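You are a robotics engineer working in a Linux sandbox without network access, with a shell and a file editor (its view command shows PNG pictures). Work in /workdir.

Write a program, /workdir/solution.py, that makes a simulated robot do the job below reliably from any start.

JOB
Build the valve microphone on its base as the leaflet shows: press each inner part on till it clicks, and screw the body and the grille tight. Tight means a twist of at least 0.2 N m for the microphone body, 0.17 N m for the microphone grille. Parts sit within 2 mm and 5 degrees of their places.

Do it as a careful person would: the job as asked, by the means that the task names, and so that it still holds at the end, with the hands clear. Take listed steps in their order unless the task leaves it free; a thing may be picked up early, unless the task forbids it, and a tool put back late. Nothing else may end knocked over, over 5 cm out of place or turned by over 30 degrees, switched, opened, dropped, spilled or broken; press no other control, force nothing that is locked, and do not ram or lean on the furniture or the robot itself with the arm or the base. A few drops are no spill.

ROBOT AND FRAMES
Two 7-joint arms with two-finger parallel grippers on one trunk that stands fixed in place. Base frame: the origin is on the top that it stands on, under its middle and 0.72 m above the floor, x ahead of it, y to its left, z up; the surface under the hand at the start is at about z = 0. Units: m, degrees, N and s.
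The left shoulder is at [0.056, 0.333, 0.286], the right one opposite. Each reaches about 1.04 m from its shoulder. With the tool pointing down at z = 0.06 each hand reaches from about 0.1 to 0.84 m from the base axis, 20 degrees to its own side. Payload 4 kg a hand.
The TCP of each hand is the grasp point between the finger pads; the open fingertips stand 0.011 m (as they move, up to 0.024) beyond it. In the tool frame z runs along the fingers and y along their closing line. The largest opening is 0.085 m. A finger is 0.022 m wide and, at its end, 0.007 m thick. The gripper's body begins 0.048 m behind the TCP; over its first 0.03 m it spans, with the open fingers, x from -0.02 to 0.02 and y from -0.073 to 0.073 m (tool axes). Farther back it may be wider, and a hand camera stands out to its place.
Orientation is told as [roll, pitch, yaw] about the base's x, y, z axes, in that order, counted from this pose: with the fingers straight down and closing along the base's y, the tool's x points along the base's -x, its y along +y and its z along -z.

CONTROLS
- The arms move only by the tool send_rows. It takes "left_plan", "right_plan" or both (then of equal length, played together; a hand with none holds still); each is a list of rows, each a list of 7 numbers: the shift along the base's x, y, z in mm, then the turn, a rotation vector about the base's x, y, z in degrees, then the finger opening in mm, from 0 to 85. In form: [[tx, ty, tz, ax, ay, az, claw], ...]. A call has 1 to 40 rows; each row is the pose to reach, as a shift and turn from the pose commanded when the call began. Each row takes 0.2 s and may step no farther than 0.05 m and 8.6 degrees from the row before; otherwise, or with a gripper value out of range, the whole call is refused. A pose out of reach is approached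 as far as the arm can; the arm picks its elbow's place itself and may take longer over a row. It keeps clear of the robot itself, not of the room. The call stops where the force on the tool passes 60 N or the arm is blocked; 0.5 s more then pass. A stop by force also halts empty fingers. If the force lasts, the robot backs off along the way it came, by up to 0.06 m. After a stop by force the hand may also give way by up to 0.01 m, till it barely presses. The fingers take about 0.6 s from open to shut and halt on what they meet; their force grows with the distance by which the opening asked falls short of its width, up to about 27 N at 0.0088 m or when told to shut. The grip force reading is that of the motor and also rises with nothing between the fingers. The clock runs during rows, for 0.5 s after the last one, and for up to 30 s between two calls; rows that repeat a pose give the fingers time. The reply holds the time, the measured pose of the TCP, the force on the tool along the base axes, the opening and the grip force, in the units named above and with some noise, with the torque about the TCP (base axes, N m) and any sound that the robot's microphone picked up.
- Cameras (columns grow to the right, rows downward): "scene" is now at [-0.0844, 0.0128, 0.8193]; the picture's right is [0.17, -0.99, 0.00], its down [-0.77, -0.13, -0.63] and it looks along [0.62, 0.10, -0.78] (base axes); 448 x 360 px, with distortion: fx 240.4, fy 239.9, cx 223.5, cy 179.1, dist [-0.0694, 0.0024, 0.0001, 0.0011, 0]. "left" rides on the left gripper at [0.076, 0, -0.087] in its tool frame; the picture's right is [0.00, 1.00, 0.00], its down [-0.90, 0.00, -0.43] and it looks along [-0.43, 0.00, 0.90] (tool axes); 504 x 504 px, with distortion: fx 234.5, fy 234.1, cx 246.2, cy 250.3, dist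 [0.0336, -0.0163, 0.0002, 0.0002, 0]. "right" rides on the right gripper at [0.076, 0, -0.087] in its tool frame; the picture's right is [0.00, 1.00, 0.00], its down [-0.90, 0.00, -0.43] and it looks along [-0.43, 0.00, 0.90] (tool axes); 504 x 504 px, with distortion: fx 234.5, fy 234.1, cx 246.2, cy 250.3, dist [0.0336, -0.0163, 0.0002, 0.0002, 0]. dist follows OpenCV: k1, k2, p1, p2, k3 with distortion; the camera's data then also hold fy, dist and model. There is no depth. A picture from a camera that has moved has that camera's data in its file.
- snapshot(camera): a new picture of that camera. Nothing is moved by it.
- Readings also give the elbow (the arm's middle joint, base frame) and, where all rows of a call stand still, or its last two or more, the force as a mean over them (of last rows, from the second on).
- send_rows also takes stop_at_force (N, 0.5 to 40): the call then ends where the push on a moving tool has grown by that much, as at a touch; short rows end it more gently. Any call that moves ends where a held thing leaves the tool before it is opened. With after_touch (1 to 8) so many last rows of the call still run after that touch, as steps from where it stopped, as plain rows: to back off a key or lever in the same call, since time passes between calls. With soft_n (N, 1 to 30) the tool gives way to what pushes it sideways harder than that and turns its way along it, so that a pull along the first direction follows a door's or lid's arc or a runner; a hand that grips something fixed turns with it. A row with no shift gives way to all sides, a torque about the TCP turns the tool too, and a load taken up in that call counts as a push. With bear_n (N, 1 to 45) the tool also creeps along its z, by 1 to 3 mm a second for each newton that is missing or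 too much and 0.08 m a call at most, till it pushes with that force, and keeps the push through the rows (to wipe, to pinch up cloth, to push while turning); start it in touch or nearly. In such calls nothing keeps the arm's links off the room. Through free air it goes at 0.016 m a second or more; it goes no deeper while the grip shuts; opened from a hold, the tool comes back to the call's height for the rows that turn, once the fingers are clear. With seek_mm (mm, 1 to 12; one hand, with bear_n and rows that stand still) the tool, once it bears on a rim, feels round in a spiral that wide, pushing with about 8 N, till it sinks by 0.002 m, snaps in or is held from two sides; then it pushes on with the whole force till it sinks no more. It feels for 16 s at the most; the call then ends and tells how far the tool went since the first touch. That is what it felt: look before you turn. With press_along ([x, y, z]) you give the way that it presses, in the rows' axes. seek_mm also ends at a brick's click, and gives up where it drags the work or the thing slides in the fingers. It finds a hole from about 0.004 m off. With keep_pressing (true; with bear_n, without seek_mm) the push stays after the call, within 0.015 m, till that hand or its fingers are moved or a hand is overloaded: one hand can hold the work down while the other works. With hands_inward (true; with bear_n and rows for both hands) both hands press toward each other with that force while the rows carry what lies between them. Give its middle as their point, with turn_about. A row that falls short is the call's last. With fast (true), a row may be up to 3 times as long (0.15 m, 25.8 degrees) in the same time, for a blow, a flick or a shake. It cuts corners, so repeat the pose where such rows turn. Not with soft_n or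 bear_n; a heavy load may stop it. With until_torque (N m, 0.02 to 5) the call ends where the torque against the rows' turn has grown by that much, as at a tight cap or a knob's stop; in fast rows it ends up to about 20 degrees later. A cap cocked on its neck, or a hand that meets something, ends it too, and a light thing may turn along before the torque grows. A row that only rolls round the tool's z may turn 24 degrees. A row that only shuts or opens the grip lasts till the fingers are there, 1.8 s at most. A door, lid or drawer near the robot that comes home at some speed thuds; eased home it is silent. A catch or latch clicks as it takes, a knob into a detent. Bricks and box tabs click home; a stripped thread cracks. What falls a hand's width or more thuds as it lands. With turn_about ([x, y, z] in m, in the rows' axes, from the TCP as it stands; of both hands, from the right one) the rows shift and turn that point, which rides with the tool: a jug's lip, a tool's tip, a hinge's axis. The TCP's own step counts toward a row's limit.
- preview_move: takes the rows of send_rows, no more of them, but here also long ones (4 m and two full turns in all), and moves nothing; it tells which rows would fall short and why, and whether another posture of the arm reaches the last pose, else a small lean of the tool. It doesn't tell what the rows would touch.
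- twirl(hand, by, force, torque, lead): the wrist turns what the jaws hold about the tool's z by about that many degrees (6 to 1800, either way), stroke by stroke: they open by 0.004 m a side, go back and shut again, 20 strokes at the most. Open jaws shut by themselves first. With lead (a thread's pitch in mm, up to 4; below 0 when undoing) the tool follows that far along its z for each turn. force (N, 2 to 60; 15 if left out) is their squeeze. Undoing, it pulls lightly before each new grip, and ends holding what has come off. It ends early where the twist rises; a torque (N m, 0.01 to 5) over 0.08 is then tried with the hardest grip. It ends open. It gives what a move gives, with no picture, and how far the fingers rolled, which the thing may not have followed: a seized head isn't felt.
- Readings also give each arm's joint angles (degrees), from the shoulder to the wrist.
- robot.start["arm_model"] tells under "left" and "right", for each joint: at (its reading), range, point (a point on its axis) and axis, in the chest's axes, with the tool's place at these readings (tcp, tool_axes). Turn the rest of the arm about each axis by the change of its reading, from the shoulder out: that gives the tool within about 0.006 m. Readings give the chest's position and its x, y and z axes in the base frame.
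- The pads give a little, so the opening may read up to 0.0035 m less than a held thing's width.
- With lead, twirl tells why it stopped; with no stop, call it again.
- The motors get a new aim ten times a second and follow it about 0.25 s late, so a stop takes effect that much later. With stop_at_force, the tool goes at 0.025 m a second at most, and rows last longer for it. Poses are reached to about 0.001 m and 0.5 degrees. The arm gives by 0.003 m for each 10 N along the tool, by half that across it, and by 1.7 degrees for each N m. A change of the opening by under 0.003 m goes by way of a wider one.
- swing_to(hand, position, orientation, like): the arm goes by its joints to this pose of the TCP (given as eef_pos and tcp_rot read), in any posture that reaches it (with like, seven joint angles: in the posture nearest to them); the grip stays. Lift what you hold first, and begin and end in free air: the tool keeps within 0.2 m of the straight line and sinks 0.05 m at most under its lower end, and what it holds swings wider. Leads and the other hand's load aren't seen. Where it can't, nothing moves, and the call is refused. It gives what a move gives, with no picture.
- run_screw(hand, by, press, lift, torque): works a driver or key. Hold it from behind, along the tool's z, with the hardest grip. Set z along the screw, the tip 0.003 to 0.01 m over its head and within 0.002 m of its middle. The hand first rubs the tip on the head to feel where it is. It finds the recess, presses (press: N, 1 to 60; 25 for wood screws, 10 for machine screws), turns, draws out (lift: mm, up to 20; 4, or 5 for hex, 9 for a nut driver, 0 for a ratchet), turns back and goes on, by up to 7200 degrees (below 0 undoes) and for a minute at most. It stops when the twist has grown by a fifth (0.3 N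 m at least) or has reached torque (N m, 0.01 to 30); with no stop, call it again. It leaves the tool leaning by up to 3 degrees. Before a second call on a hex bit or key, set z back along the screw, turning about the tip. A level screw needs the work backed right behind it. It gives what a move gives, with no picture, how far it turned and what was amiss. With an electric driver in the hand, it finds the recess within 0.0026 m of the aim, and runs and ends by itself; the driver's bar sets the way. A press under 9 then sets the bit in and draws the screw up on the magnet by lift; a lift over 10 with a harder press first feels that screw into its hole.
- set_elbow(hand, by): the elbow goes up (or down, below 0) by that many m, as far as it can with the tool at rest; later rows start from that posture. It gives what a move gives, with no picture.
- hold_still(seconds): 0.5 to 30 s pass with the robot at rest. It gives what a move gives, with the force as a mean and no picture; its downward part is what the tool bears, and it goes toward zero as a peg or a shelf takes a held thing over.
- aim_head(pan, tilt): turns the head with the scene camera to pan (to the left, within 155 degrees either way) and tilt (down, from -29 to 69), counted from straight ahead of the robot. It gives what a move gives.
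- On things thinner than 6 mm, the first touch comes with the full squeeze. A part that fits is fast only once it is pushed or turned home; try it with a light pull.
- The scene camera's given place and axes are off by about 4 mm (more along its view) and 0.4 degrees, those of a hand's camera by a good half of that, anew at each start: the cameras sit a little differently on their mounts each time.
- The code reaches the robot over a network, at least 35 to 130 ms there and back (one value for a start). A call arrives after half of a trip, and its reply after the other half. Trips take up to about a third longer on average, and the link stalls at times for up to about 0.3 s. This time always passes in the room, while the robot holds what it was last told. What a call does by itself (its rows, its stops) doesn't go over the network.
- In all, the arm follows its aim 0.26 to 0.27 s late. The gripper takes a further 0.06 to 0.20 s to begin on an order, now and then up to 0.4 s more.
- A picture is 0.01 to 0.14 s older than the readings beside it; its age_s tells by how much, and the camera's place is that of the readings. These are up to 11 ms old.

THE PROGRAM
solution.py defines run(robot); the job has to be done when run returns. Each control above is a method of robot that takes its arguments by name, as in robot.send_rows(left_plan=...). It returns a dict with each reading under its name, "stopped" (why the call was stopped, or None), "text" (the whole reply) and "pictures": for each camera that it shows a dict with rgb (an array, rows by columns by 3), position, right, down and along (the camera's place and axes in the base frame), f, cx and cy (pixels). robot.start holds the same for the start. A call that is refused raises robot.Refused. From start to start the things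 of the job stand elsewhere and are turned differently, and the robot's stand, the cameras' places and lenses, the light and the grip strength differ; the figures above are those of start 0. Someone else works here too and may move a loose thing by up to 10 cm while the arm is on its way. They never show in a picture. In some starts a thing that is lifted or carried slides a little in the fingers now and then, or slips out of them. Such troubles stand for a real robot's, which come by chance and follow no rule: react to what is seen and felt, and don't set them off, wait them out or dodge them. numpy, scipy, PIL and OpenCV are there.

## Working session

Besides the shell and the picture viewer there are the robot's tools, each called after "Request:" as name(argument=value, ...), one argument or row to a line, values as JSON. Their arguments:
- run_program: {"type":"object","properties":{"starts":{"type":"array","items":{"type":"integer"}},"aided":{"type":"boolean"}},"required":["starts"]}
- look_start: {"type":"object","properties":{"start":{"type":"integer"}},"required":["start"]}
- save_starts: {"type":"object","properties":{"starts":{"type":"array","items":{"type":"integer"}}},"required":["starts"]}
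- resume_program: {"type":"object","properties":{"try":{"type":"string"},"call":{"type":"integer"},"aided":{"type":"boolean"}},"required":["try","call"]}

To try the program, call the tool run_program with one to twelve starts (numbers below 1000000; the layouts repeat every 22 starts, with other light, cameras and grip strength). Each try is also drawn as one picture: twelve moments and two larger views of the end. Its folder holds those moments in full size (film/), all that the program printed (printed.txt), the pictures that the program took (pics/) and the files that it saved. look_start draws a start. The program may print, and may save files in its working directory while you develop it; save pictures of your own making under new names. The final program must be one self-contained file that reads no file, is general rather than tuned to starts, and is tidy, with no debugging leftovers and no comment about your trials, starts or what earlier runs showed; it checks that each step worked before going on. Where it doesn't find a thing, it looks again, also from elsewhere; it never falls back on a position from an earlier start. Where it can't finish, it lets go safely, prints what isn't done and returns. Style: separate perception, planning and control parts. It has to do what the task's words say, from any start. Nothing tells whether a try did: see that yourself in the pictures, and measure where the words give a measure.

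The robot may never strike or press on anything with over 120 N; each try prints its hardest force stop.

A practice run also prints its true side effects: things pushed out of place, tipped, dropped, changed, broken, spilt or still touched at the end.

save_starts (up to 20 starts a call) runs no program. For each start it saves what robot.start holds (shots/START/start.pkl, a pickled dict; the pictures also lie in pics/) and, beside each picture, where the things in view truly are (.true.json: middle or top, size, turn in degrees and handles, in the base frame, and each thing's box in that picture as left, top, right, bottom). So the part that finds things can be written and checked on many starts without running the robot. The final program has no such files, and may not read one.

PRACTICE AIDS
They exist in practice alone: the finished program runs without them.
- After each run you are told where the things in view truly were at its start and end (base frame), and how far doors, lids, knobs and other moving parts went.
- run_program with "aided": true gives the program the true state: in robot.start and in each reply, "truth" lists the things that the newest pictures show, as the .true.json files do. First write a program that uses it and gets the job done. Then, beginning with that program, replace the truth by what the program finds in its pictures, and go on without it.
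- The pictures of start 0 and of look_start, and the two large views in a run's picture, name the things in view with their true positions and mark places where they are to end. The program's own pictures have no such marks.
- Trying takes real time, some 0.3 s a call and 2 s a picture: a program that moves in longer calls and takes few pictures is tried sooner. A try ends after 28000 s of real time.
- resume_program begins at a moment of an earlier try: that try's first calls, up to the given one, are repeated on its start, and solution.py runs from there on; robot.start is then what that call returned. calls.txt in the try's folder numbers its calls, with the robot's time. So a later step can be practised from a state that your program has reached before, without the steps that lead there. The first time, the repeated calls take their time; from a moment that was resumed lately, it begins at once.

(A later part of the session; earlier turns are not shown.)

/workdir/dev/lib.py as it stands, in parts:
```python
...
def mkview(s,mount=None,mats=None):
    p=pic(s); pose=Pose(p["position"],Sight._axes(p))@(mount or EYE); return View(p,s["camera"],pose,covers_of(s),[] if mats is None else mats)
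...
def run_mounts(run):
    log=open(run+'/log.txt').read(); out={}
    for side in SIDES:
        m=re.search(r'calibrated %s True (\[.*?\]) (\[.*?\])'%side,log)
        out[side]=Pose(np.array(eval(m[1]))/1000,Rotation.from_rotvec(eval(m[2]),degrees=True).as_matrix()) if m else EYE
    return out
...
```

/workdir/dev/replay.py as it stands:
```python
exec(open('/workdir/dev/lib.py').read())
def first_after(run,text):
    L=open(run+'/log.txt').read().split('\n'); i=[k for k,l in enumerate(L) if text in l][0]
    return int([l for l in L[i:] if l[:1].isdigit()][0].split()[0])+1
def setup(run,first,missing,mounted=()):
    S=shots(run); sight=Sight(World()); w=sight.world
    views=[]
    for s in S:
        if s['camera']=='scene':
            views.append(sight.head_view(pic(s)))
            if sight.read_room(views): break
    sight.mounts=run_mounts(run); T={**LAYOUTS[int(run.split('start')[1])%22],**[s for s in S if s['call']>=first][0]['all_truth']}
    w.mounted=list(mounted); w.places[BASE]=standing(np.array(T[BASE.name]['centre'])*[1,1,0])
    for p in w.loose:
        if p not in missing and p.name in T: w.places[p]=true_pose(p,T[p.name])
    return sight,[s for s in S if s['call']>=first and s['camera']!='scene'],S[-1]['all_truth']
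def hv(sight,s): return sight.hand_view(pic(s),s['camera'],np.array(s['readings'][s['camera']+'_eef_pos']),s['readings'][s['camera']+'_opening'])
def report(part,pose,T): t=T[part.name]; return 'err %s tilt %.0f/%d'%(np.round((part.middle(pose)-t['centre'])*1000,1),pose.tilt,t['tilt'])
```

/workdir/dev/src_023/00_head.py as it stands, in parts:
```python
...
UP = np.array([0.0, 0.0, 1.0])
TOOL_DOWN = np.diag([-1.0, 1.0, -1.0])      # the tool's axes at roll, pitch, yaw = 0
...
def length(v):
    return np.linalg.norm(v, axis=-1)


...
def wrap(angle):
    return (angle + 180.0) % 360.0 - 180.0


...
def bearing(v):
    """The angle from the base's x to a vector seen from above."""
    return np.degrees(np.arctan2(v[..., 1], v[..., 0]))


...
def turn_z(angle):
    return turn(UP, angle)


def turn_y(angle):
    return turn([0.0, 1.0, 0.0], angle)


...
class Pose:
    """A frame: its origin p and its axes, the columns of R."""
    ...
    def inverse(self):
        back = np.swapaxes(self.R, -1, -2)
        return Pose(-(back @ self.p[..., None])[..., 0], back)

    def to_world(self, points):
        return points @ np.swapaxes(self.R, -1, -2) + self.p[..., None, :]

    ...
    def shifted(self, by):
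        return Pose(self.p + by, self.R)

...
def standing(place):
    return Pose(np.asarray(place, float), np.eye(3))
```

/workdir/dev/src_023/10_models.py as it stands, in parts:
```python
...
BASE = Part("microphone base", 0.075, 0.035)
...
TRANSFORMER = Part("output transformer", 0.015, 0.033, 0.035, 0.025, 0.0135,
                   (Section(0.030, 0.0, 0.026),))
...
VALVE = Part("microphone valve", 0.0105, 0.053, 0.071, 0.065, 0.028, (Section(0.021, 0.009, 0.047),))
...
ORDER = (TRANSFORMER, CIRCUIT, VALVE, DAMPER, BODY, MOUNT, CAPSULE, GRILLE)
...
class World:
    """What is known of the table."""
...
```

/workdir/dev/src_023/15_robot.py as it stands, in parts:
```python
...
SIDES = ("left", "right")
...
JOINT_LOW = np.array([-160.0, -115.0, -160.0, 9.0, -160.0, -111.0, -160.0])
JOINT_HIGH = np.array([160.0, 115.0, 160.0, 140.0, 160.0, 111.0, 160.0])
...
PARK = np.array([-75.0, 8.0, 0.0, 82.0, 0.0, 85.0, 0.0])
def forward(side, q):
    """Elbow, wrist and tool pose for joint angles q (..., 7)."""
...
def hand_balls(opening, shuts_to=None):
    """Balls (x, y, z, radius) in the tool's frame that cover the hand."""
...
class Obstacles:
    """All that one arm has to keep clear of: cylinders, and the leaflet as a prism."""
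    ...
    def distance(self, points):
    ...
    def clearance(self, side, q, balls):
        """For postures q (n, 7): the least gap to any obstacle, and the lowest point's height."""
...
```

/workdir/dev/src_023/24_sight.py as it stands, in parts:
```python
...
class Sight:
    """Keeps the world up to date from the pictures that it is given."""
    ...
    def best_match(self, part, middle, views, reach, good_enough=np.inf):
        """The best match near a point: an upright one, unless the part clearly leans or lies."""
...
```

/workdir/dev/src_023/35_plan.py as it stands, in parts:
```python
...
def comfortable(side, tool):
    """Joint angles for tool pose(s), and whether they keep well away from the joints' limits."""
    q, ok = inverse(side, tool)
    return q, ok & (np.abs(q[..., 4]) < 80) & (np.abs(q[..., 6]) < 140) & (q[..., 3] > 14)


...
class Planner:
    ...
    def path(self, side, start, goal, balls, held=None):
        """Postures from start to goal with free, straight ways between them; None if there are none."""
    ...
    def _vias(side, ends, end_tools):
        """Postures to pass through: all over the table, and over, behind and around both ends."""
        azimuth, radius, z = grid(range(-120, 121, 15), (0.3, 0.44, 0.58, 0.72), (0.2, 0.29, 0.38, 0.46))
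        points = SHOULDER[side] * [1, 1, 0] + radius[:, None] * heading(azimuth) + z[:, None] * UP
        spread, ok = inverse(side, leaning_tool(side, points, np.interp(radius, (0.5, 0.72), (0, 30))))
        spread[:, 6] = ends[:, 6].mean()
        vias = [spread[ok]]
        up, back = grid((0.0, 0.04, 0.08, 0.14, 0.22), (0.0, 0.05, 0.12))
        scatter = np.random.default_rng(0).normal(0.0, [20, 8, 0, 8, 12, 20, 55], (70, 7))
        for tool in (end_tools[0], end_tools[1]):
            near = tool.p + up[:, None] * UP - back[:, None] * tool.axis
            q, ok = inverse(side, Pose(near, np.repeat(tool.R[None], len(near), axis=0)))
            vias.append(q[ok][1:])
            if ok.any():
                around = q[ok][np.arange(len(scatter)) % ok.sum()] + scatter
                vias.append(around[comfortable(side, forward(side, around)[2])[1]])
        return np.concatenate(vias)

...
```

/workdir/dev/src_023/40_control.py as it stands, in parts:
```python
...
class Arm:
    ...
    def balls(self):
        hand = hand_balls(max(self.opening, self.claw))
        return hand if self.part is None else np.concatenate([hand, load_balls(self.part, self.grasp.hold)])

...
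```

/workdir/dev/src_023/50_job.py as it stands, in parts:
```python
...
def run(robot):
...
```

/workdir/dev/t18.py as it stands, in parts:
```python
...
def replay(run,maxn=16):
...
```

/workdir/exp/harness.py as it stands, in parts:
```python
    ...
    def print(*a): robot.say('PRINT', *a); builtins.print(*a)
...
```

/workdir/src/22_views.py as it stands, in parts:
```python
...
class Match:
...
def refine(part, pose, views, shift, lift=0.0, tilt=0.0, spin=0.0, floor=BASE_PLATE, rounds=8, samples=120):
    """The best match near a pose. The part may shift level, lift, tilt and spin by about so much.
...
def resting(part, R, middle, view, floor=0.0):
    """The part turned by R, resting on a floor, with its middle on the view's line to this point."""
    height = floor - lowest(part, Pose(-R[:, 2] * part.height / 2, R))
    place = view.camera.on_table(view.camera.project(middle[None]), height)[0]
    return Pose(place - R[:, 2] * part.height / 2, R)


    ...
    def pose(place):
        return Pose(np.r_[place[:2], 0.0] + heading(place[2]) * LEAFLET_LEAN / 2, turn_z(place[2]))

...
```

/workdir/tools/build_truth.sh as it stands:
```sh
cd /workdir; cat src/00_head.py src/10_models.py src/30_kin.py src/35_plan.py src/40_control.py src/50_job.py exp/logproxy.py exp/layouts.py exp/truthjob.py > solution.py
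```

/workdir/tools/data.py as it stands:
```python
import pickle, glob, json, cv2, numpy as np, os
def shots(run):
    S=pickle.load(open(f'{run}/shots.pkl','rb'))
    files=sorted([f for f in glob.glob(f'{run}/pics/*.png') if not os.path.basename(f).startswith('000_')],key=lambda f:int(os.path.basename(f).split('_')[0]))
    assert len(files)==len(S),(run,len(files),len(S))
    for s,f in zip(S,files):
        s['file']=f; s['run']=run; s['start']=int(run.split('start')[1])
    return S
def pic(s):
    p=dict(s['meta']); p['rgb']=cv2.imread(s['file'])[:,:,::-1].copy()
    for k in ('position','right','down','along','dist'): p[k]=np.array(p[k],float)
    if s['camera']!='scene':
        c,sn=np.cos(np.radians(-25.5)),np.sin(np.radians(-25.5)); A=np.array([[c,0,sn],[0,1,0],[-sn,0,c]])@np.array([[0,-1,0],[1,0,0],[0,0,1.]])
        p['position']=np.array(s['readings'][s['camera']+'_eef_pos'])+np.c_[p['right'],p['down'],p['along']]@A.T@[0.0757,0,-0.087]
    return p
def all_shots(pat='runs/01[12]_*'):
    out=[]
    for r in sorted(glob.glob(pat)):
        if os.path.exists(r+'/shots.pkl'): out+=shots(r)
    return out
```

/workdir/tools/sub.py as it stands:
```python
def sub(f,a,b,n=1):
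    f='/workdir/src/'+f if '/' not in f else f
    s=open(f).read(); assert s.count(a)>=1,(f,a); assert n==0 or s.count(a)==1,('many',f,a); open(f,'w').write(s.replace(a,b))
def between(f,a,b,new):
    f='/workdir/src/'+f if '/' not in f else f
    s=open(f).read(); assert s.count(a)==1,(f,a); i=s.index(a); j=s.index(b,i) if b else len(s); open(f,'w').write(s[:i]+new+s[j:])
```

```bash
cd /workdir && cat > dev/t58.py <<'E'
exec(open('/workdir/dev/lib.py').read())
import multiprocessing as mp
def go(run):
    out=[]; M=run_mounts(run); mats={s:[] for s in SIDES}; groups=[]; last=-9
    try: S=shots(run)
    except Exception: return out
    for s in S:
        if s['tag']=='look microphone valve' and s['camera']!='scene':
            if s['call']-last>6 or len(groups[-1])==3: groups.append([])
            groups[-1].append(s); last=s['call']
    sight=Sight(World())
    for g in groups[:3]:
        t=g[-1]['all_truth'].get(VALVE.name); tb=g[-1]['all_truth'].get(BASE.name)
        if len(g)<2 or t is None or tb is None or any(not any(x['name']==VALVE.name and x['centre']==t['centre'] for x in s['truth'] or []) for s in g): continue
        sight.world.places[BASE]=standing(np.array(tb['centre'])*[1,1,0]); V=[mkview(s,M[s['camera']],mats[s['camera']]) for s in g]; c=np.array(t['centre'])
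        if any(length(v.sight(c))>0.35 for v in V): continue
        for n in range(2,len(V)+1):
            m=sight.best_match(VALVE,c+[0.002,-0.002,0],V[:n],0.005)
            ty=wrap(bearing(m.pose.axis)-t['yaw'])
            ly=max((refine(VALVE,refine(VALVE,resting(VALVE,turn_z(30.*k)@turn_y(90.),c,V[n-1]),V[:n],0.005,0.003,rounds=4,samples=56).pose,V[:n],0.002,0.002,8) for k in range(12)),key=lambda m:m.score).score if t['tilt']<5 else 0
            out.append(f"{run[5:]} {g[0]['call']} n={n} {m.score:.2f} {m.scores} err {(m.middle-c)*1000} tilt {m.pose.tilt:.0f}/{t['tilt']} "+(f"yaw {ty:.0f}" if t['tilt']>5 else f"lying {ly:.2f}"))
    return out
runs=['runs/012_start75','runs/017_start97','runs/018_start119','runs/021_start158','runs/021_start159','runs/021_start163','runs/022_start168','runs/022_start169','runs/023_start180']+sorted(glob.glob('runs/018_*'))+sorted(glob.glob('runs/020_*'))
with mp.Pool(2) as P:
    for o in P.imap(go,runs):
        for x in o: print(x,flush=True)
E
time python3 dev/t58.py
```

```text
012_start75 18 n=2 0.88 [0.78 1.02] err [0.13 0.62 1.64] tilt 87/90 yaw -91
012_start75 18 n=3 0.84 [0.72 1.01 0.78] err [-0.03  0.51  1.31] tilt 90/90 yaw -91
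018_start119 92 n=2 0.83 [0.75 0.92] err [0.04 1.39 2.33] tilt 90/90 yaw -89
018_start119 92 n=3 0.82 [0.72 0.89 0.85] err [0.37 0.79 1.72] tilt 90/90 yaw -90
018_start119 121 n=2 1.13 [1.18 1.09] err [-0.14  0.84 -0.5 ] tilt 0/0 lying 0.20
021_start158 178 n=2 1.11 [1.27 0.95] err [-0.83  0.64 -0.5 ] tilt 0/0 lying 0.25
021_start158 202 n=2 0.81 [0.81 0.82] err [ 0.76  0.01 -1.7 ] tilt 90/90 yaw -90
021_start158 202 n=3 0.75 [0.81 0.8  0.64] err [ 0.08 -0.25 -1.34] tilt 90/90 yaw -90
021_start158 229 n=2 1.08 [1.23 0.93] err [-0.44  0.84 -0.5 ] tilt 0/0 lying 0.30
021_start159 148 n=2 0.96 [0.9  1.01] err [ 0.78  0.69 -0.5 ] tilt 0/0 lying 0.20
022_start168 434 n=2 0.85 [0.74 0.95] err [-0.53 -0.34 -0.82] tilt 90/90 yaw 88
022_start168 434 n=3 0.77 [0.73 0.93 0.66] err [-0.55 -0.29 -0.71] tilt 90/90 yaw 88
022_start168 460 n=2 1.11 [1.19 1.04] err [-0.42 -0.43 -0.5 ] tilt 0/0 lying 0.19
022_start169 134 n=2 1.02 [0.98 1.05] err [-0.82  0.03 -0.5 ] tilt 0/0 lying 0.24
022_start169 177 n=2 0.67 [0.73 0.76] err [ 1.58 -6.1   2.28] tilt 100/90 yaw 95
022_start169 177 n=3 0.66 [0.68 0.73 0.73] err [0.97 1.03 0.38] tilt 84/90 yaw -89
022_start169 183 n=2 0.54 [0.58 0.5 ] err [ 1.02 -1.71 -1.02] tilt 90/90 yaw 94
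022_start169 183 n=3 0.59 [0.61 0.55 0.69] err [0.45 0.75 0.76] tilt 87/90 yaw -87
023_start180 149 n=2 1.11 [1.26 0.96] err [-0.75  0.6  -0.5 ] tilt 0/0 lying 0.28
023_start180 241 n=2 1.01 [0.85 1.16] err [-0.37 -0.41 -0.63] tilt 90/90 yaw 90
023_start180 241 n=3 0.92 [0.85 1.15 0.75] err [-0.34 -0.29 -0.45] tilt 90/90 yaw 90
023_start180 265 n=2 1.07 [1.07 1.07] err [-0.53  0.38 -0.5 ] tilt 0/0 lying 0.37
018_start115 95 n=2 1.04 [0.98 1.1 ] err [-0.03 -0.15 -0.5 ] tilt 0/0 lying 0.31
018_start116 97 n=2 1.00 [1.18 0.82] err [ 0.02  0.19 -0.5 ] tilt 0/0 lying 0.25
018_start118 192 n=2 0.98 [0.94 1.02] err [-0.33 -0.05 -0.5 ] tilt 0/0 lying 0.26
018_start119 92 n=2 0.83 [0.75 0.92] err [0.04 1.39 2.33] tilt 90/90 yaw -89
018_start119 92 n=3 0.82 [0.72 0.89 0.85] err [0.37 0.79 1.72] tilt 90/90 yaw -90
018_start119 121 n=2 1.13 [1.18 1.09] err [-0.14  0.84 -0.5 ] tilt 0/0 lying 0.20
018_start120 102 n=2 1.20 [1.24 1.17] err [-0.33 -0.06 -0.5 ] tilt 0/0 lying 0.36
018_start120 126 n=2 1.07 [1.13 1.01] err [ 0.18  0.4  -0.5 ] tilt 0/0 lying 0.24
018_start121 133 n=2 0.98 [0.94 1.01] err [ 0.14 -0.77 -0.5 ] tilt 0/0 lying 0.25
018_start123 120 n=2 1.10 [1.06 1.15] err [-0.22 -0.31 -0.5 ] tilt 0/0 lying 0.31
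018_start124 145 n=2 1.00 [1.14 0.85] err [ 0.76  0.72 -0.5 ] tilt 0/0 lying 0.18
018_start126 172 n=2 1.07 [1.19 0.94] err [-0.13  0.35 -0.5 ] tilt 0/0 lying 0.21
018_start134 100 n=2 1.06 [1.05 1.07] err [ 0.14 -0.19 -0.5 ] tilt 0/0 lying 0.28
018_start135 161 n=2 1.06 [1.05 1.06] err [ 0.55  0.43 -0.5 ] tilt 0/0 lying 0.34
018_start135 186 n=2 1.05 [1.07 1.03] err [-0.41  0.18 -0.5 ] tilt 0/0 lying 0.33
020_start138 95 n=2 1.11 [1.21 1.02] err [-0.14  0.09 -0.5 ] tilt 0/0 lying 0.19
020_start142 102 n=2 1.17 [1.21 1.14] err [-0.44 -0.77 -0.5 ] tilt 0/0 lying 0.35
020_start142 126 n=2 1.17 [1.2  1.14] err [ 0.2   0.06 -0.5 ] tilt 0/0 lying 0.28
020_start144 157 n=2 1.11 [1.15 1.07] err [ 0.39  0.34 -0.5 ] tilt 0/0 lying 0.23
020_start147 130 n=2 1.05 [1.03 1.07] err [-0.25  0.32 -0.5 ] tilt 0/0 lying 0.23
020_start150 128 n=2 1.09 [1.05 1.13] err [ 0.1  -0.17 -0.5 ] tilt 0/0 lying 0.39
020_start157 163 n=2 1.05 [1.05 1.05] err [ 0.32  0.22 -0.5 ] tilt 0/0 lying 0.31
020_start157 188 n=2 1.01 [1.11 0.92] err [ 0.14 -1.49 -0.5 ] tilt 0/0 lying 0.29
real	0m57.555s
user	1m46.155s
sys	0m1.588s
```

```bash
cd /workdir && cat > dev/t59.py <<'E'
exec(open('/workdir/dev/replay.py').read())
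run='runs/023_start175'
sight,S,T=setup(run,68,[],ORDER[:0]); w=sight.world; w.places[TRANSFORMER]=standing([0.57,0.3,0])
tool=Pose(np.array([0.4889,0.3458,0.0541]),Rotation.from_euler('xyz',[0.5,69.7,150.6],degrees=True).as_matrix()@TOOL_DOWN)
q,ok=inverse('left',tool); print(q,ok,w.leaflet.p,bearing(w.leaflet.R[:,0]))
pl=Planner(w,lambda:{'left':q,'right':PARK},sight.seen_free); balls=hand_balls(0.085); O=Obstacles(w,'left')
print(O.clearance('left',q[None],balls),O.clearance('left',q[None],hand_balls(0.042)))
e,wr,t=forward('left',q); print(e,wr)
P=t.to_world(balls[:,:3]); d=O.distance(P)-balls[:,3]; print(balls[d.argmin()],P[d.argmin()],{p.name:x.p for p,x in w.places.items()})
for up in (0.02,0.04,0.08,0.14,0.22):
    q2,ok=inverse('left',tool.shifted(up*UP)); print(up,q2,ok,O.clearance('left',q2[None],balls))
for b in (balls,hand_balls(0.042)):
    t0=time.time(); print(pl.path('left',q,PARK,b),time.time()-t0)
E
python3 dev/t59.py
```

```text
[-42.17  69.17   0.   140.17  64.74 -80.72  28.01] False [ 0.29 -0.05  0.  ] -3.0407982269865586
(array([0.03]), array([0.04])) (array([0.04]), array([0.04]))
[0.35 0.59 0.44] [0.24 0.49 0.16]
[ 0.    0.05 -0.07  0.02] [0.41 0.33 0.08] {'microphone base': array([ 0.49, -0.09,  0.  ]), 'output transformer': array([0.57, 0.3 , 0.  ]), 'round circuit board': array([ 0.56, -0.31,  0.  ]), 'microphone valve': array([ 0.53, -0.45,  0.  ]), 'valve damper': array([ 0.35, -0.23,  0.  ]), 'microphone body': array([0.4 , 0.04, 0.  ]), 'capsule mount': array([0.49, 0.11, 0.01]), 'microphone capsule': array([0.54, 0.05, 0.  ]), 'microphone grille': array([0.38, 0.27, 0.01])}
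0.02 [-42.17  65.36   0.   141.75  65.08 -79.77  25.95] False (array([0.03]), array([0.06]))
0.04 [-42.17  61.33   0.   143.09  65.55 -78.65  23.47] False (array([0.03]), array([0.08]))
0.08 [-42.17  52.67   0.   144.98  66.95 -75.93  17.12] False (array([0.06]), array([0.12]))
0.14 [-42.17  38.54   0.   145.64  70.69 -71.03   4.02] False (array([0.06]), array([0.18]))
0.22 [-42.17  20.06   0.   142.36  79.22 -65.3  -18.64] False (array([0.07]), array([0.26]))
None 12.120552778244019
None 10.807423830032349
```

```bash
cd /workdir && python3 - <<'E'
import sys; sys.path.insert(0,'tools')
from sub import sub, between
sub('35_plan.py','''            q, ok = inverse(side, Pose(near, np.repeat(tool.R[None], len(near), axis=0)))
            vias.append(q[ok][1:])
            if ok.any():
                around = q[ok][np.arange(len(scatter)) % ok.sum()] + scatter
                vias.append(around[comfortable(side, forward(side, around)[2])[1]])
''','''            q = inverse(side, Pose(near, np.repeat(tool.R[None], len(near), axis=0)))[0]
            q = np.clip(q, JOINT_LOW + 2, JOINT_HIGH - 2)
            around = q[np.arange(len(scatter)) % len(q)] + scatter
            vias += [q[1:], around[comfortable(side, forward(side, around)[2])[1]]]
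''')
sub('35_plan.py','''(np.abs(q[..., 6]) < 140) & (q[..., 3] > 14)''','''(np.abs(q[..., 6]) < 140) & (np.abs(q[..., 3] - 76) < 62)''')
E
python3 dev/t59.py | tail -2 | cut -c1-600; cat dev/t21.py
```

```text
[array([-42.17,  69.17,   0.  , 140.17,  64.74, -80.72,  28.01]), array([-42.17,  38.54,   0.  , 138.  ,  70.69, -71.03,   4.02]), array([-75.  ,  -1.08,   0.  ,  79.52,   0.  , 101.56,  14.  ]), array([-75.,   8.,   0.,  82.,   0.,  85.,   0.])] 3.2923195362091064
[array([-42.17,  69.17,   0.  , 140.17,  64.74, -80.72,  28.01]), array([-42.17,  38.54,   0.  , 138.  ,  70.69, -71.03,   4.02]), array([-75.  ,  -1.89,   0.  ,  94.96,   0.  ,  86.92,  14.  ]), array([-75.,   8.,   0.,  82.,   0.,  85.,   0.])] 4.011626482009888
exec(open('/workdir/dev/lib.py').read())
import multiprocessing as mp
def world_of(L):
    T=LAYOUTS[L]; w=World(); w.leaflet=true_leaflet(T)
    for p in ALL:
        if p.name in T:
            pose=true_pose(p,T[p.name])
            if pose.tilt>3: pose=pose.shifted(-lowest(p,pose)*UP)
            w.places[p]=pose
    return w
def one(a):
    L,mode=a; out=[]
    for part in ORDER:
        w=world_of(L)
        if part not in w.places: continue
        for p in ORDER[:ORDER.index(part)]: w.places.pop(p,None); w.mounted.append(p)
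        if mode!='own':
            rng=np.random.default_rng(L); R=turn_z(rng.uniform(0,360))@turn_y(float(mode)); c=part.middle(w.places[part])*[1,1,0]
            pose=Pose(c-R[:,2]*part.height/2,R); w.places[part]=pose.shifted(-lowest(part,pose)*UP)
        elif w.places[part].tilt<4: continue
        pl=Planner(w,lambda:{s:PARK for s in SIDES},lambda pts:(pts[...,0]>0.05)&(pts[...,0]<0.95)&(np.abs(pts[...,1])<0.6))
        t0=time.time(); g=pl.grasp(part)
        out.append(f"{part.name.split()[-1][:5]}:"+('NONE' if g is None else f"{g.side[0]} c{g.cost:.0f} s{angle_between(g.hold.axis,-UP):.0f} t{g.tilt:.0f}")+f" {time.time()-t0:.0f}s")
    return f"L{L} {mode} "+' | '.join(out)
if __name__=='__main__':
    with mp.Pool(2) as P:
        for r in P.imap(one,[(L,m) for m in sys.argv[1].split(',') for L in range(0,22,int(sys.argv[2]))]):
            if ':' in r: print(r,flush=True)
```

```bash
cd /workdir && python3 - <<'E'
import sys; sys.path.insert(0,'tools')
from sub import sub
sub('35_plan.py','''ok & (np.abs(q[..., 4]) < 80) & (np.abs(q[..., 6]) < 140) & (np.abs(q[..., 3] - 76) < 62)''','''ok & (q[..., 3] > 14) & (q[..., 3] < 138) & (np.abs(q[..., 4]) < 80) & (np.abs(q[..., 6]) < 140)''')
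E
sed -n '/TESTDROP microphone body/,$p' runs/023_start174/log.txt | cut -c1-300 | head -75; echo; grep -B8 -A3 "transformer slipped" runs/023_start174/log.txt | cut -c1-300
```

```text
# TESTDROP microphone body [0.245, 0.354, 0.164]
321 t=673.1  r 6x[1.2,10.3,30.3,5.5,-2.2,2.1,62.0]  p=[0.2463,0.3642,0.1955] r=[2.3,28.7,-99.9] F=[0.5,0.0,-1.1] M=[-0.02,-0.02,-0.03] o=0.0628 q=[74,42,-2,72,2,37,3] ['heard: thud,thud,thud']
322 t=674.7  r 4x[0.0,0.0,0.0,0.0,0.0,0.0,42.0]  p=[0.2463,0.3642,0.1954] r=[2.3,28.7,-99.9] F=[0.7,0.6,0.1] M=[0.03,0.02,0.01] o=0.0414 q=[74,42,-2,72,2,37,3] 
323 t=676.3  r 3x[0.0,0.0,0.0,0.0,0.0,0.0,76.0]  p=[0.2463,0.3642,0.1955] r=[2.3,28.7,-99.9] F=[-0.3,0.3,0.3] M=[-0.02,-0.03,0.0] o=0.0767 q=[74,42,-2,72,2,37,3] 
# PRINT Trying again: the microphone body slipped out of the fingers.
# LOSE body {'name': 'microphone body', 'centre': [0.234, 0.294, 0.026], 'size': [0.052, 0.052, 0.113], 'yaw': 160.0, 'tilt': 90, 'foot_top_z': [-0.01, 0.063]}
324 t=683.5 swing_to r   p=[0.4443,0.0361,0.1868] r=[15.6,-12.7,-7.7] F=[0.0,0.4,-0.6] M=[-0.02,0.0,0.02] o=0.0767 q=[42,25,-2,103,1,33,130] 
325 t=684.9  r 3x[0.0,0.0,0.0,0.0,0.0,0.0,85.0]  p=[0.4443,0.0362,0.1868] r=[15.6,-12.7,-7.7] F=[-0.3,0.5,-0.7] M=[0.01,-0.01,-0.03] o=0.0852 q=[42,25,-2,103,1,33,130] 
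326 snapshot right pre microphone body
327 t=687.6 swing_to r   p=[0.2334,0.2534,0.2954] r=[15.4,-12.7,23.0] F=[0.3,-0.1,0.7] M=[0.0,0.03,0.0] o=0.0852 q=[71,28,-3,75,2,57,130] 
328 snapshot right search
# searched 0.1s missing ['body'] hints [] unsearched 413
329 t=721.8 swing_to r   p=[0.5686,-0.3369,0.3475] r=[11.2,5.3,-114.7] F=[0.0,0.0,-0.1] M=[0.02,-0.02,-0.01] o=0.0852 q=[0,18,1,79,-1,71,66] 
330 t=725.9 swing_to r   p=[0.1629,-0.7162,0.3941] r=[0.0,5.0,105.0] F=[0.1,-0.7,-0.3] M=[-0.04,-0.02,-0.01] o=0.0852 q=[-75,8,1,82,0,85,0] 
331 t=760.5 swing_to l   p=[0.4034,0.2954,0.469] r=[-5.7,13.0,168.2] F=[0.0,-0.1,-0.2] M=[0.02,-0.01,-0.03] o=0.0853 q=[9,-5,-1,83,5,89,2] 
332 t=765.1 swing_to l   p=[0.0875,0.0524,0.5284] r=[-11.4,21.4,81.7] F=[0.3,0.5,-0.4] M=[-0.01,0.02,0.0] o=0.0853 q=[96,-18,0,84,10,91,3] 
333 t=771.0 swing_to l   p=[-0.0139,0.2145,0.4306] r=[-11.1,7.3,148.7] F=[-0.5,-0.3,0.2] M=[-0.03,-0.02,0.01] o=0.0853 q=[125,-15,-5,98,4,109,-98] 
334 t=774.0 swing_to l   p=[-0.168,0.2373,0.265] r=[-0.1,-0.2,116.2] F=[0.3,-0.2,0.2] M=[-0.02,0.03,-0.01] o=0.0853 q=[149,-5,-7,120,-1,66,-92] 
335 snapshot left search
# searched 0.0s missing ['body'] hints [] unsearched 368
336 t=780.5 swing_to l   p=[-0.0135,0.2142,0.4305] r=[-11.3,6.9,148.4] F=[0.1,-0.1,0.1] M=[0.0,0.0,-0.01] o=0.0853 q=[136,-15,2,98,5,110,-101] 
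337 t=784.9 swing_to l   p=[0.1892,0.0692,0.4888] r=[24.6,0.6,-161.6] F=[0.0,-0.4,-0.3] M=[0.01,-0.04,0.0] o=0.0853 q=[55,-19,-1,93,-6,82,-76] 
338 t=788.8 swing_to l   p=[0.4482,0.3728,0.6612] r=[60.3,18.7,-98.0] F=[-0.2,-0.1,-0.6] M=[0.01,-0.02,0.0] o=0.0853 q=[-16,-23,0,88,-14,55,-54] 
339 t=791.1 swing_to l   p=[0.2766,0.3888,0.2651] r=[0.1,0.1,-82.4] F=[0.9,-0.4,0.3] M=[-0.03,-0.02,0.02] o=0.0853 q=[-16,-9,-1,123,0,66,-82] 
340 snapshot left search
# searched 0.0s missing ['body'] hints [] unsearched 349
341 t=794.9 swing_to l   p=[0.1893,0.1859,0.3478] r=[20.0,1.9,-167.3] F=[-0.3,0.5,0.2] M=[-0.02,-0.01,0.01] o=0.0853 q=[22,-30,0,122,-16,75,-32] 
342 snapshot left search
# searched 0.0s missing ['body'] hints [] unsearched 325
343 t=797.9 swing_to l   p=[0.3196,0.2585,0.335] r=[0.3,20.1,164.5] F=[0.4,-1.3,-0.1] M=[0.02,-0.04,0.02] o=0.0853 q=[16,-20,1,120,0,60,1] 
344 snapshot left search
# searched 0.0s missing ['body'] hints [] unsearched 304
345 t=803.6 swing_to l   p=[0.1635,0.7163,0.3936] r=[0.2,5.1,-105.0] F=[-0.8,0.4,0.5] M=[0.01,-0.03,-0.01] o=0.0853 q=[-74,8,1,82,0,85,1] 
346 t=808.4 swing_to r   p=[0.2636,-0.3104,0.2129] r=[32.8,-24.4,34.7] F=[1.0,0.2,-0.8] M=[-0.01,-0.02,0.02] o=0.0852 q=[-42,12,-2,131,-30,70,-79] 
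347 snapshot right search
# searched 0.0s missing ['body'] hints [] unsearched 270
348 t=811.5 swing_to r   p=[0.36,-0.3297,0.2903] r=[-0.2,0.0,108.1] F=[0.7,-0.1,0.3] M=[0.01,0.01,0.0] o=0.0852 q=[-8,1,-8,109,0,70,-72] 
349 t=813.5 swing_to r   p=[0.3975,-0.1712,0.3472] r=[-20.0,1.7,132.3] F=[-0.8,0.2,-0.1] M=[0.01,0.02,-0.01] o=0.0852 q=[18,-5,-2,107,-7,59,-64] 
350 snapshot right search
# searched 0.0s missing ['body'] hints [] unsearched 246
351 t=821.0 swing_to r   p=[0.1982,0.1541,0.2652] r=[0.1,0.2,-48.5] F=[0.1,0.3,-0.6] M=[0.0,0.0,-0.04] o=0.0852 q=[73,28,-1,77,0,75,57] 
352 snapshot right search
# searched 0.1s missing ['body'] hints [] unsearched 242
353 t=824.1 swing_to r   p=[0.6556,0.1815,0.3239] r=[28.3,29.6,-95.3] F=[0.7,0.4,-0.3] M=[-0.02,0.02,-0.01] o=0.0852 q=[42,41,0,57,4,42,33] 
354 snapshot right search
# searched 0.0s missing ['body'] hints [] unsearched 191
355 t=828.4 swing_to r   p=[0.0902,-0.212,0.3464] r=[0.0,0.2,-97.4] F=[0.5,0.0,0.8] M=[-0.04,0.0,-0.01] o=0.0852 q=[73,-27,-1,118,0,89,9] 
356 snapshot right search
# searched 0.0s missing ['body'] hints [] unsearched 157
357 t=832.7 swing_to r   p=[-0.0669,-0.1679,0.336] r=[5.6,0.0,1.3] F=[0.5,-0.3,-0.6] M=[-0.03,-0.02,0.02] o=0.0852 q=[129,-18,-3,116,3,78,49] 
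358 t=835.1 swing_to r   p=[-0.1439,-0.0957,0.276] r=[19.8,1.8,26.3] F=[0.0,-0.5,0.4] M=[0.01,0.01,-0.01] o=0.0852 q=[133,-11,-2,126,6,46,67] 
359 snapshot right search
# searched 0.0s missing ['body'] hints [] unsearched 156
360 t=851.0 swing_to r   p=[-0.0762,-0.1225,0.3518] r=[8.8,-2.4,27.4] F=[0.5,0.7,0.4] M=[0.0,-0.01,-0.02] o=0.0852 q=[128,-15,0,111,4,76,79] 
361 t=852.9 swing_to r   p=[0.0492,-0.1602,0.4076] r=[11.4,-6.3,-8.6] F=[0.3,0.2,-0.3] M=[0.01,0.03,0.0] o=0.0852 q=[113,-26,0,108,11,92,59] 
362 t=856.7 swing_to r   p=[0.3711,-0.019,0.3803] r=[0.0,0.1,-64.0] F=[-0.4,-0.3,0.6] M=[0.0,0.01,-0.01] o=0.0852 q=[45,17,0,72,0,90,71] 
363 t=858.8 swing_to r   p=[0.6491,-0.0884,0.3472] r=[19.6,1.7,-79.4] F=[0.5,-0.7,0.2] M=[-0.01,-0.01,0.03] o=0.0852 q=[23,31,-1,60,4,69,76] 
364 snapshot right search
# searched 0.0s missing ['body'] hints [] unsearched 127
365 t=863.3 swing_to r   p=[0.3925,-0.4592,0.2424] r=[-13.4,15.4,144.1] F=[-0.8,-0.1,-0.6] M=[-0.02,0.02,0.04] o=0.0852 q=[-26,0,6,123,-19,42,11] 
366 t=864.5 swing_to r   p=[0.3926,-0.4591,0.2022] r=[-13.3,15.2,144.3] F=[0.4,0.5,-0.2] M=[0.0,0.0,-0.01] o=0.0852 q=[-27,5,6,128,-24,34,17] 
367 snapshot right search
# searched 0.0s missing ['body'] hints [] unsearched 108
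368 t=868.3 swing_to r   p=[0.1629,-0.7159,0.3943] r=[0.1,5.1,105.0] F=[0.0,0.7,-0.1] M=[-0.01,0.0,0.01] o=0.0852 q=[-74,8,1,82,0,85,0] 
369 t=870.7 swing_to l   p=[0.5633,0.7208,0.37] r=[8.7,20.7,-122.1] F=[0.3,-0.6,-0.4] M=[0.03,0.03,0.03] o=0.0853 q=[-39,29,0,60,-2,68,-17] 
370 t=873.9 swing_to l   p=[0.8955,0.3526,0.3253] r=[28.1,29.4,-134.3] F=[-0.7,-0.4,0.9] M=[0.02,0.01,-0.01] o=0.0853 q=[-3,50,0,38,-3,52,-35] 
371 snapshot left search
# searched 0.0s missing ['body'] hints [] unsearched 91
372 t=881.1 swing_to l   p=[0.6175,0.2271,0.1825] r=[28.5,29.4,-164.2] F=[0.4,-0.5,0.1] M=[-0.04,0.03,-0.01] o=0.0853 q=[-2,27,-2,114,-78,20,64] 
373 snapshot left search
# searched 0.0s missing ['body'] hints [] unsearched 84
374 t=884.3 swing_to l   p=[0.5486,0.5108,0.3014] r=[28.6,21.9,-147.5] F=[-0.6,-0.1,-0.7] M=[0.02,-0.02,0.02] o=0.0853 q=[-38,17,0,98,-40,53,32] 
375 t=887.1 swing_to l   p=[0.1628,0.7161,0.3943] r=[-0.1,5.0,-105.1] F=[-0.1,-0.7,-0.8] M=[0.0,-0.04,0.04] o=0.0853 q=[-76,8,0,82,0,85,0] 
376 t=890.1 swing_to r   p=[0.3659,-0.4901,0.3471] r=[0.3,0.1,-172.3] F=[0.1,-0.4,0.4] M=[-0.03,0.01,0.0] o=0.0852 q=[-32,5,-5,94,1,81,35] 
377 snapshot right search

58 t=183.1  l 3x[16.1,0.6,-46.0,-0.0,-0.1,0.1,54.0]  p=[0.6241,0.1247,0.0682] r=[-16.2,9.9,122.2] F=[0.0,0.5,0.5] M=[0.01,-0.01,0.03] o=0.0543 q=[24,44,1,93,17,27,19] 
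59 snapshot left pre output transformer
# settle transformer True [1.01] err=[0.2, 0.6, 0.2] tilt 19/20
60 t=185.4  l 6x[7.7,-0.5,-17.3,0.0,0.0,0.0,54.0] {'stop_at_force': 3.0} p=[0.6326,0.1234,0.0517] r=[-16.2,9.9,122.2] F=[0.0,0.1,-0.6] M=[0.01,-0.01,0.0] o=0.0543 q=[24,46,1,91,17,26,19] 
61 t=187.0  l 5x[3.0,0.9,-12.0,0.0,0.0,0.0,54.0] {'stop_at_force': 3.0} p=[0.6351,0.1245,0.0406] r=[-16.2,9.9,122.2] F=[-0.1,0.5,-0.5] M=[0.0,0.02,0.0] o=0.0543 q=[24,48,1,91,17,25,19] 
62 t=188.6  l 3x[0.0,0.0,0.0,0.0,0.0,0.0,20.0]  p=[0.6351,0.1245,0.0406] r=[-16.2,9.9,122.2] F=[0.1,1.0,-0.5] M=[0.03,-0.03,-0.01] o=0.0298 q=[24,48,1,91,17,25,19] 
63 t=190.0  l 4x[0.0,0.0,30.0,0.0,0.0,0.0,20.0]  p=[0.635,0.1245,0.0703] r=[-16.2,9.9,122.2] F=[0.6,0.3,0.0] M=[0.01,-0.04,-0.03] o=0.0205 q=[24,45,0,90,16,29,20] 
64 t=191.4  l 3x[0.0,0.0,0.0,0.0,0.0,0.0,54.0]  p=[0.635,0.1244,0.0703] r=[-16.2,9.9,122.2] F=[-0.3,0.1,1.0] M=[0.01,0.0,0.03] o=0.0543 q=[24,45,0,90,16,29,20] 
# PRINT Trying again: the output transformer slipped out of the fingers.
# LOSE transformer {'name': 'output transformer', 'centre': [0.642, 0.124, 0.02], 'size': [0.03, 0.03, 0.033], 'yaw': -13.0, 'tilt': 20, 'foot_top_z': [-0.001, 0.042]}
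65 t=196.0 swing_to l   p=[0.4769,0.0565,0.2091] r=[0.1,-24.9,146.8] F=[0.0,0.1,-0.2] M=[-0.01,-0.02,0.0] o=0.0543 q=[33,50,0,52,0,103,0] 
66 t=197.1 swing_to l   p=[0.4773,0.0565,0.1687] r=[0.1,-25.0,146.8] F=[-0.8,-0.5,0.2] M=[0.02,-0.01,0.02] o=0.0543 q=[33,52,-1,56,0,97,0] 
```

```bash
cd /workdir && grep -B6 -A22 "TESTDROP microphone body" runs/023_start180/log.txt | cut -c1-300
```

```text
403 t=937.4  l 10x[1.0,-0.1,-32.2,0.0,0.0,0.0,76.0] {'stop_at_force': 3.0} p=[0.6835,0.2636,0.122] r=[0.1,0.1,-150.0] F=[-0.2,0.7,0.6] M=[-0.01,0.0,0.0] o=0.0764 q=[6,52,0,59,0,69,-36] 
404 t=939.7  l 8x[-0.3,0.2,-24.5,0.0,0.0,0.0,76.0] {'stop_at_force': 3.0} p=[0.6836,0.2642,0.0985] r=[0.2,0.1,-150.0] F=[0.3,0.3,-0.3] M=[-0.04,0.01,0.03] o=0.0764 q=[6,54,0,60,0,66,-36] 
405 t=942.1  l 3x[0.0,0.0,0.0,0.0,0.0,0.0,42.0]  p=[0.6841,0.2637,0.0986] r=[0.0,0.1,-150.0] F=[-2.0,2.1,1.7] M=[0.11,0.07,0.0] o=0.0514 q=[6,54,0,60,0,66,-36] 
406 t=943.6  l 4x[0.0,0.0,30.0,0.0,0.0,0.0,42.0]  p=[0.6838,0.2634,0.1276] r=[0.2,0.1,-150.0] F=[0.4,0.1,-2.2] M=[-0.01,-0.02,0.02] o=0.0514 q=[6,52,0,58,0,70,-36] 
407 t=945.7 swing_to l   p=[0.6834,-0.0304,0.3797] r=[8.2,28.9,166.7] F=[-0.3,0.5,-2.4] M=[0.02,0.02,-0.01] o=0.0514 q=[30,37,0,49,0,65,-15] 
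408 t=947.0 swing_to l   p=[0.6254,-0.0361,0.3188] r=[2.4,19.4,154.6] F=[0.1,0.7,-1.7] M=[0.04,0.0,-0.01] o=0.0514 q=[33,37,0,54,0,69,-7] 
# TESTDROP microphone body [0.625, -0.036, 0.319]
409 t=948.8  l 6x[-34.9,2.0,-29.9,4.4,4.5,-5.9,62.0]  p=[0.5901,-0.0337,0.2883] r=[0.7,13.1,147.9] F=[1.0,-0.4,0.3] M=[-0.02,0.0,-0.01] o=0.0618 q=[33,38,-2,57,1,72,-3] ['heard: thud,thud,thud']
410 t=950.5  l 4x[0.0,0.0,0.0,0.0,0.0,0.0,42.0]  p=[0.5902,-0.0337,0.2882] r=[0.7,13.0,147.9] F=[0.0,-0.2,0.1] M=[0.03,0.0,0.02] o=0.0419 q=[33,38,-2,57,1,72,-3] 
411 t=952.2  l 3x[0.0,0.0,0.0,0.0,0.0,0.0,76.0]  p=[0.5902,-0.0337,0.2882] r=[0.7,13.0,147.9] F=[-0.3,-0.5,0.3] M=[0.01,-0.04,-0.02] o=0.0762 q=[33,38,-2,57,1,72,-3] 
# PRINT Trying again: the microphone body slipped out of the fingers.
# LOSE body {'name': 'microphone body', 'centre': [0.684, 0.264, 0.066], 'size': [0.052, 0.052, 0.113], 'yaw': -41.0, 'tilt': 0, 'foot_top_z': [0.009, 0.122]}
412 t=959.4 swing_to l   p=[0.4794,-0.003,0.1861] r=[15.7,-12.7,-89.9] F=[-0.4,1.4,0.4] M=[0.02,0.01,-0.01] o=0.0762 q=[40,25,2,102,-2,33,-129] 
413 t=960.9  l 3x[0.0,0.0,0.0,0.0,0.0,0.0,85.0]  p=[0.4794,-0.0031,0.186] r=[15.7,-12.7,-89.9] F=[-0.1,-0.1,-0.1] M=[0.01,0.01,0.0] o=0.0853 q=[40,25,2,102,-2,33,-129] 
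414 snapshot left base
415 t=965.1 swing_to l   p=[0.5303,0.0764,0.2755] r=[20.0,1.8,-128.4] F=[0.7,-0.6,1.4] M=[0.0,0.01,0.0] o=0.0853 q=[27,19,0,93,-3,48,-77] 
416 snapshot left search
# searched 0.1s missing ['body'] hints [] unsearched 418
417 t=969.3 swing_to l   p=[0.2894,-0.1085,0.2745] r=[-0.1,-0.2,137.1] F=[-0.4,0.7,-0.3] M=[0.02,-0.02,0.01] o=0.0853 q=[62,27,0,77,0,76,-20] 
418 snapshot left search
# searched 0.1s missing ['body'] hints [] unsearched 352
419 t=972.8 swing_to l   p=[0.5723,0.2133,0.3431] r=[13.0,15.1,-143.9] F=[-0.7,0.2,0.9] M=[0.01,0.0,0.0] o=0.0853 q=[15,16,0,85,3,60,-50] 
420 snapshot left search
# searched 0.0s missing ['body'] hints [] unsearched 286
421 t=974.9 swing_to l   p=[0.4847,0.2792,0.2906] r=[0.1,-0.1,-151.5] F=[-0.3,1.1,0.2] M=[-0.01,0.01,0.0] o=0.0853 q=[7,17,0,89,0,74,-35] 
422 snapshot left search
# searched 0.1s missing ['body'] hints [] unsearched 257
423 t=979.3 swing_to l   p=[0.3951,-0.2252,0.3481] r=[19.9,1.8,-160.8] F=[0.0,0.3,-0.3] M=[-0.01,0.02,-0.02] o=0.0853 q=[57,33,-2,57,-2,70,-76] 
424 snapshot left search
```

```bash
cd /workdir && grep -B16 -A3 -m1 "body slipped" runs/023_start174/log.txt | cut -c1-300; grep -m1 -A12 "transformer slipped" runs/023_start174/log.txt | grep '^#' | cut -c1-300;  grep -m1 -B14 "^58 " runs/023_start174/log.txt | grep '^#'| cut -c1-300
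```

```text
281 t=586.1 swing_to l   p=[0.174,0.4788,0.2526] r=[0.2,0.1,-148.1] F=[0.3,-0.2,0.3] M=[-0.01,-0.02,0.01] o=0.0854 q=[-52,-14,1,128,0,65,21] 
282 snapshot left look microphone body
# settle body True [1.04, 1.0, 0.91] err=[-0.2, -0.6, -0.1] tilt 90/90
# grasp ('left', 3.9, 0.052, 0.076, 'slant 45', [0.57, 0.24, 0.0], 0.0) 0.4s
283 t=591.6 swing_to l   p=[0.2615,0.3632,0.0934] r=[-0.1,-45.2,-110.9] F=[0.3,-0.9,-0.8] M=[-0.03,-0.01,0.01] o=0.0854 q=[-41,40,-1,122,-22,62,-10] 
284 t=593.0  l 3x[0.0,0.0,0.0,0.0,0.0,0.0,76.0]  p=[0.2616,0.3633,0.0937] r=[0.0,-45.1,-111.1] F=[0.1,-0.1,0.3] M=[0.0,0.04,0.01] o=0.0767 q=[-41,40,-1,122,-22,62,-10] 
285 snapshot left pre microphone body
# settle body True [0.95] err=[-0.2, -0.1, -0.1] tilt 90/90
286 t=594.4  l 2x[-0.5,-0.8,-1.1,0.1,-0.0,0.0,76.0]  p=[0.2615,0.3622,0.0927] r=[0.0,-45.1,-111.1] F=[0.0,0.8,-1.1] M=[0.0,0.0,0.02] o=0.0767 q=[-41,40,-1,122,-22,61,-10] 
287 snapshot left pre microphone body
# settle body True [0.96] err=[-0.5, -0.1, -0.1] tilt 90/90
288 t=597.9  l 12x[-11.4,-28.2,-30.6,0.0,0.0,0.0,76.0] {'stop_at_force': 3.0} p=[0.2498,0.3341,0.0617] r=[0.0,-45.1,-111.1] F=[0.0,0.1,-0.4] M=[0.01,0.0,0.0] o=0.0767 q=[-40,44,-3,127,-25,52,-8] 
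289 t=600.5  l 10x[-8.7,-23.3,-24.5,0.0,0.0,0.0,76.0] {'stop_at_force': 3.0} p=[0.241,0.3121,0.0374] r=[0.0,-45.1,-111.1] F=[-0.3,0.0,0.7] M=[-0.02,0.03,-0.03] o=0.0767 q=[-39,48,-5,131,-29,45,-6] 
290 t=602.1  l 3x[0.0,0.0,0.0,0.0,0.0,0.0,42.0]  p=[0.2412,0.3121,0.0375] r=[0.0,-45.1,-111.2] F=[0.5,0.7,1.0] M=[-0.01,0.01,-0.01] o=0.0518 q=[-39,48,-5,131,-29,45,-5] 
291 t=603.5  l 4x[0.0,0.0,30.0,0.0,0.0,0.0,42.0]  p=[0.2408,0.3116,0.067] r=[0.0,-45.1,-111.1] F=[-0.8,-0.8,0.3] M=[0.0,-0.05,0.0] o=0.0424 q=[-39,42,-4,131,-28,50,-8] 
292 t=605.1  l 3x[0.0,0.0,0.0,0.0,0.0,0.0,76.0]  p=[0.2409,0.3116,0.0669] r=[0.0,-45.1,-111.1] F=[0.2,0.6,-0.1] M=[-0.01,0.01,0.02] o=0.0767 q=[-39,42,-4,131,-28,50,-8] 
# PRINT Trying again: the microphone body slipped out of the fingers.
# LOSE body {'name': 'microphone body', 'centre': [0.239, 0.305, 0.026], 'size': [0.052, 0.052, 0.113], 'yaw': 159.0, 'tilt': 90, 'foot_top_z': [-0.011, 0.062]}
293 t=606.8 swing_to l   p=[0.2413,0.3118,0.107] r=[0.0,-45.0,-111.1] F=[-0.5,0.4,0.6] M=[0.01,0.02,0.03] o=0.0767 q=[-36,35,0,131,-27,58,-9] 
294 t=610.2 swing_to l   p=[0.4846,0.2156,0.3802] r=[0.0,-0.1,-172.6] F=[0.3,-0.6,0.4] M=[0.0,-0.02,-0.01] o=0.0767 q=[14,18,-2,72,1,91,-23] 
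# PRINT Trying again: the output transformer slipped out of the fingers.
# LOSE transformer {'name': 'output transformer', 'centre': [0.642, 0.124, 0.02], 'size': [0.03, 0.03, 0.033], 'yaw': -13.0, 'tilt': 20, 'foot_top_z': [-0.001, 0.042]}
# searched 0.2s missing ['transformer'] hints [('transformer', 1.08)] unsearched 388
#   hint transformer 1.08 FOUND err=[-0.3, -0.3, -0.5] tilt 0/0
# searched 0.2s missing [] hints [] unsearched 373
# settle transformer True [1.1, 1.04] err=[-0.1, 0.2, -0.3] tilt 18/20
# settle transformer True [1.08, 1.01, 1.13] err=[-0.4, 0.2, 0.2] tilt 19/20
# grasp ('left', 0.7, 0.03, 0.054, 'slant 0', [0.69, 0.27, 0.0], 0.0) 0.2s
# settle transformer True [1.01] err=[0.3, 0.5, 0.2] tilt 19/20
```

```bash
cd /workdir && python3 - <<'E'
import glob,re,collections,numpy as np
T=collections.defaultdict(list); B=[]; P=collections.Counter(); n=0
for f in sorted(glob.glob('runs/01[78]_*/log.txt')+glob.glob('runs/02*/log.txt')):
    s=open(f).read(); n+=1
    for m in re.finditer(r'# TOP (\w+) (\S+)',s): T[m[1]].append(float(m[2]))
    b=re.findall(r'# badge from \S+ (\S+) true (\S+)',s)
    b=[(float(x),float(y)) for x,y in b if x!='None' and y!='None']
    if b: B.append((b[-1][0]-b[-1][1]+180)%360-180)
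    if 'TESTDROP' not in s:
        for m in re.finditer(r'# PRINT (.*)',s): P[m[1][:90]]+=1
print(n)
for k,v in T.items(): print(k,len(v),np.percentile(v,[0,5,50,95,100]))
print('badge',len(B),np.percentile(B,[0,5,50,95,100]))
for k,v in P.most_common(): print(v,k)
E
```

```text
51
transformer 46 [-0.1  0.   0.1  0.2  0.3]
board 45 [0.2 0.2 0.4 0.6 0.7]
valve 42 [-0.4 -0.4 -0.3 -0.1  0. ]
damper 41 [-0.3 -0.2  0.   0.2  0.2]
body 37 [0.1 0.1 0.2 0.4 0.4]
mount 36 [0.    0.075 0.2   0.325 0.4  ]
capsule 32 [-0.8   -0.745 -0.6   -0.5   -0.4  ]
grille 30 [-0.4 -0.4 -0.3 -0.   0.1]
badge 14 [-1.22252683 -1.06582324 -0.16964164  0.78269677  0.97919956]
25 The microphone is built.
8 Trying again: no hand can take the microphone capsule.
2 Trying again: the output transformer slipped out of the fingers.
2 Trying again: the microphone capsule slipped out of the fingers.
1 Trying again: the microphone valve could not be taken from above.
1 Trying again: the microphone body slipped out of the fingers.
1 Giving up: the left camera could not be calibrated on the base.
1 Not mounted: output transformer, round circuit board, microphone valve, valve damper, micr
1 Trying again: the capsule mount slipped out of the fingers.
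1 Giving up: the microphone capsule could not be mounted.
1 While clearing up: the left arm was stopped: stopped (right hand): the held thing left the
1 Not mounted: microphone capsule, microphone grille.
1 Trying again: the microphone capsule could not be taken from above.
```

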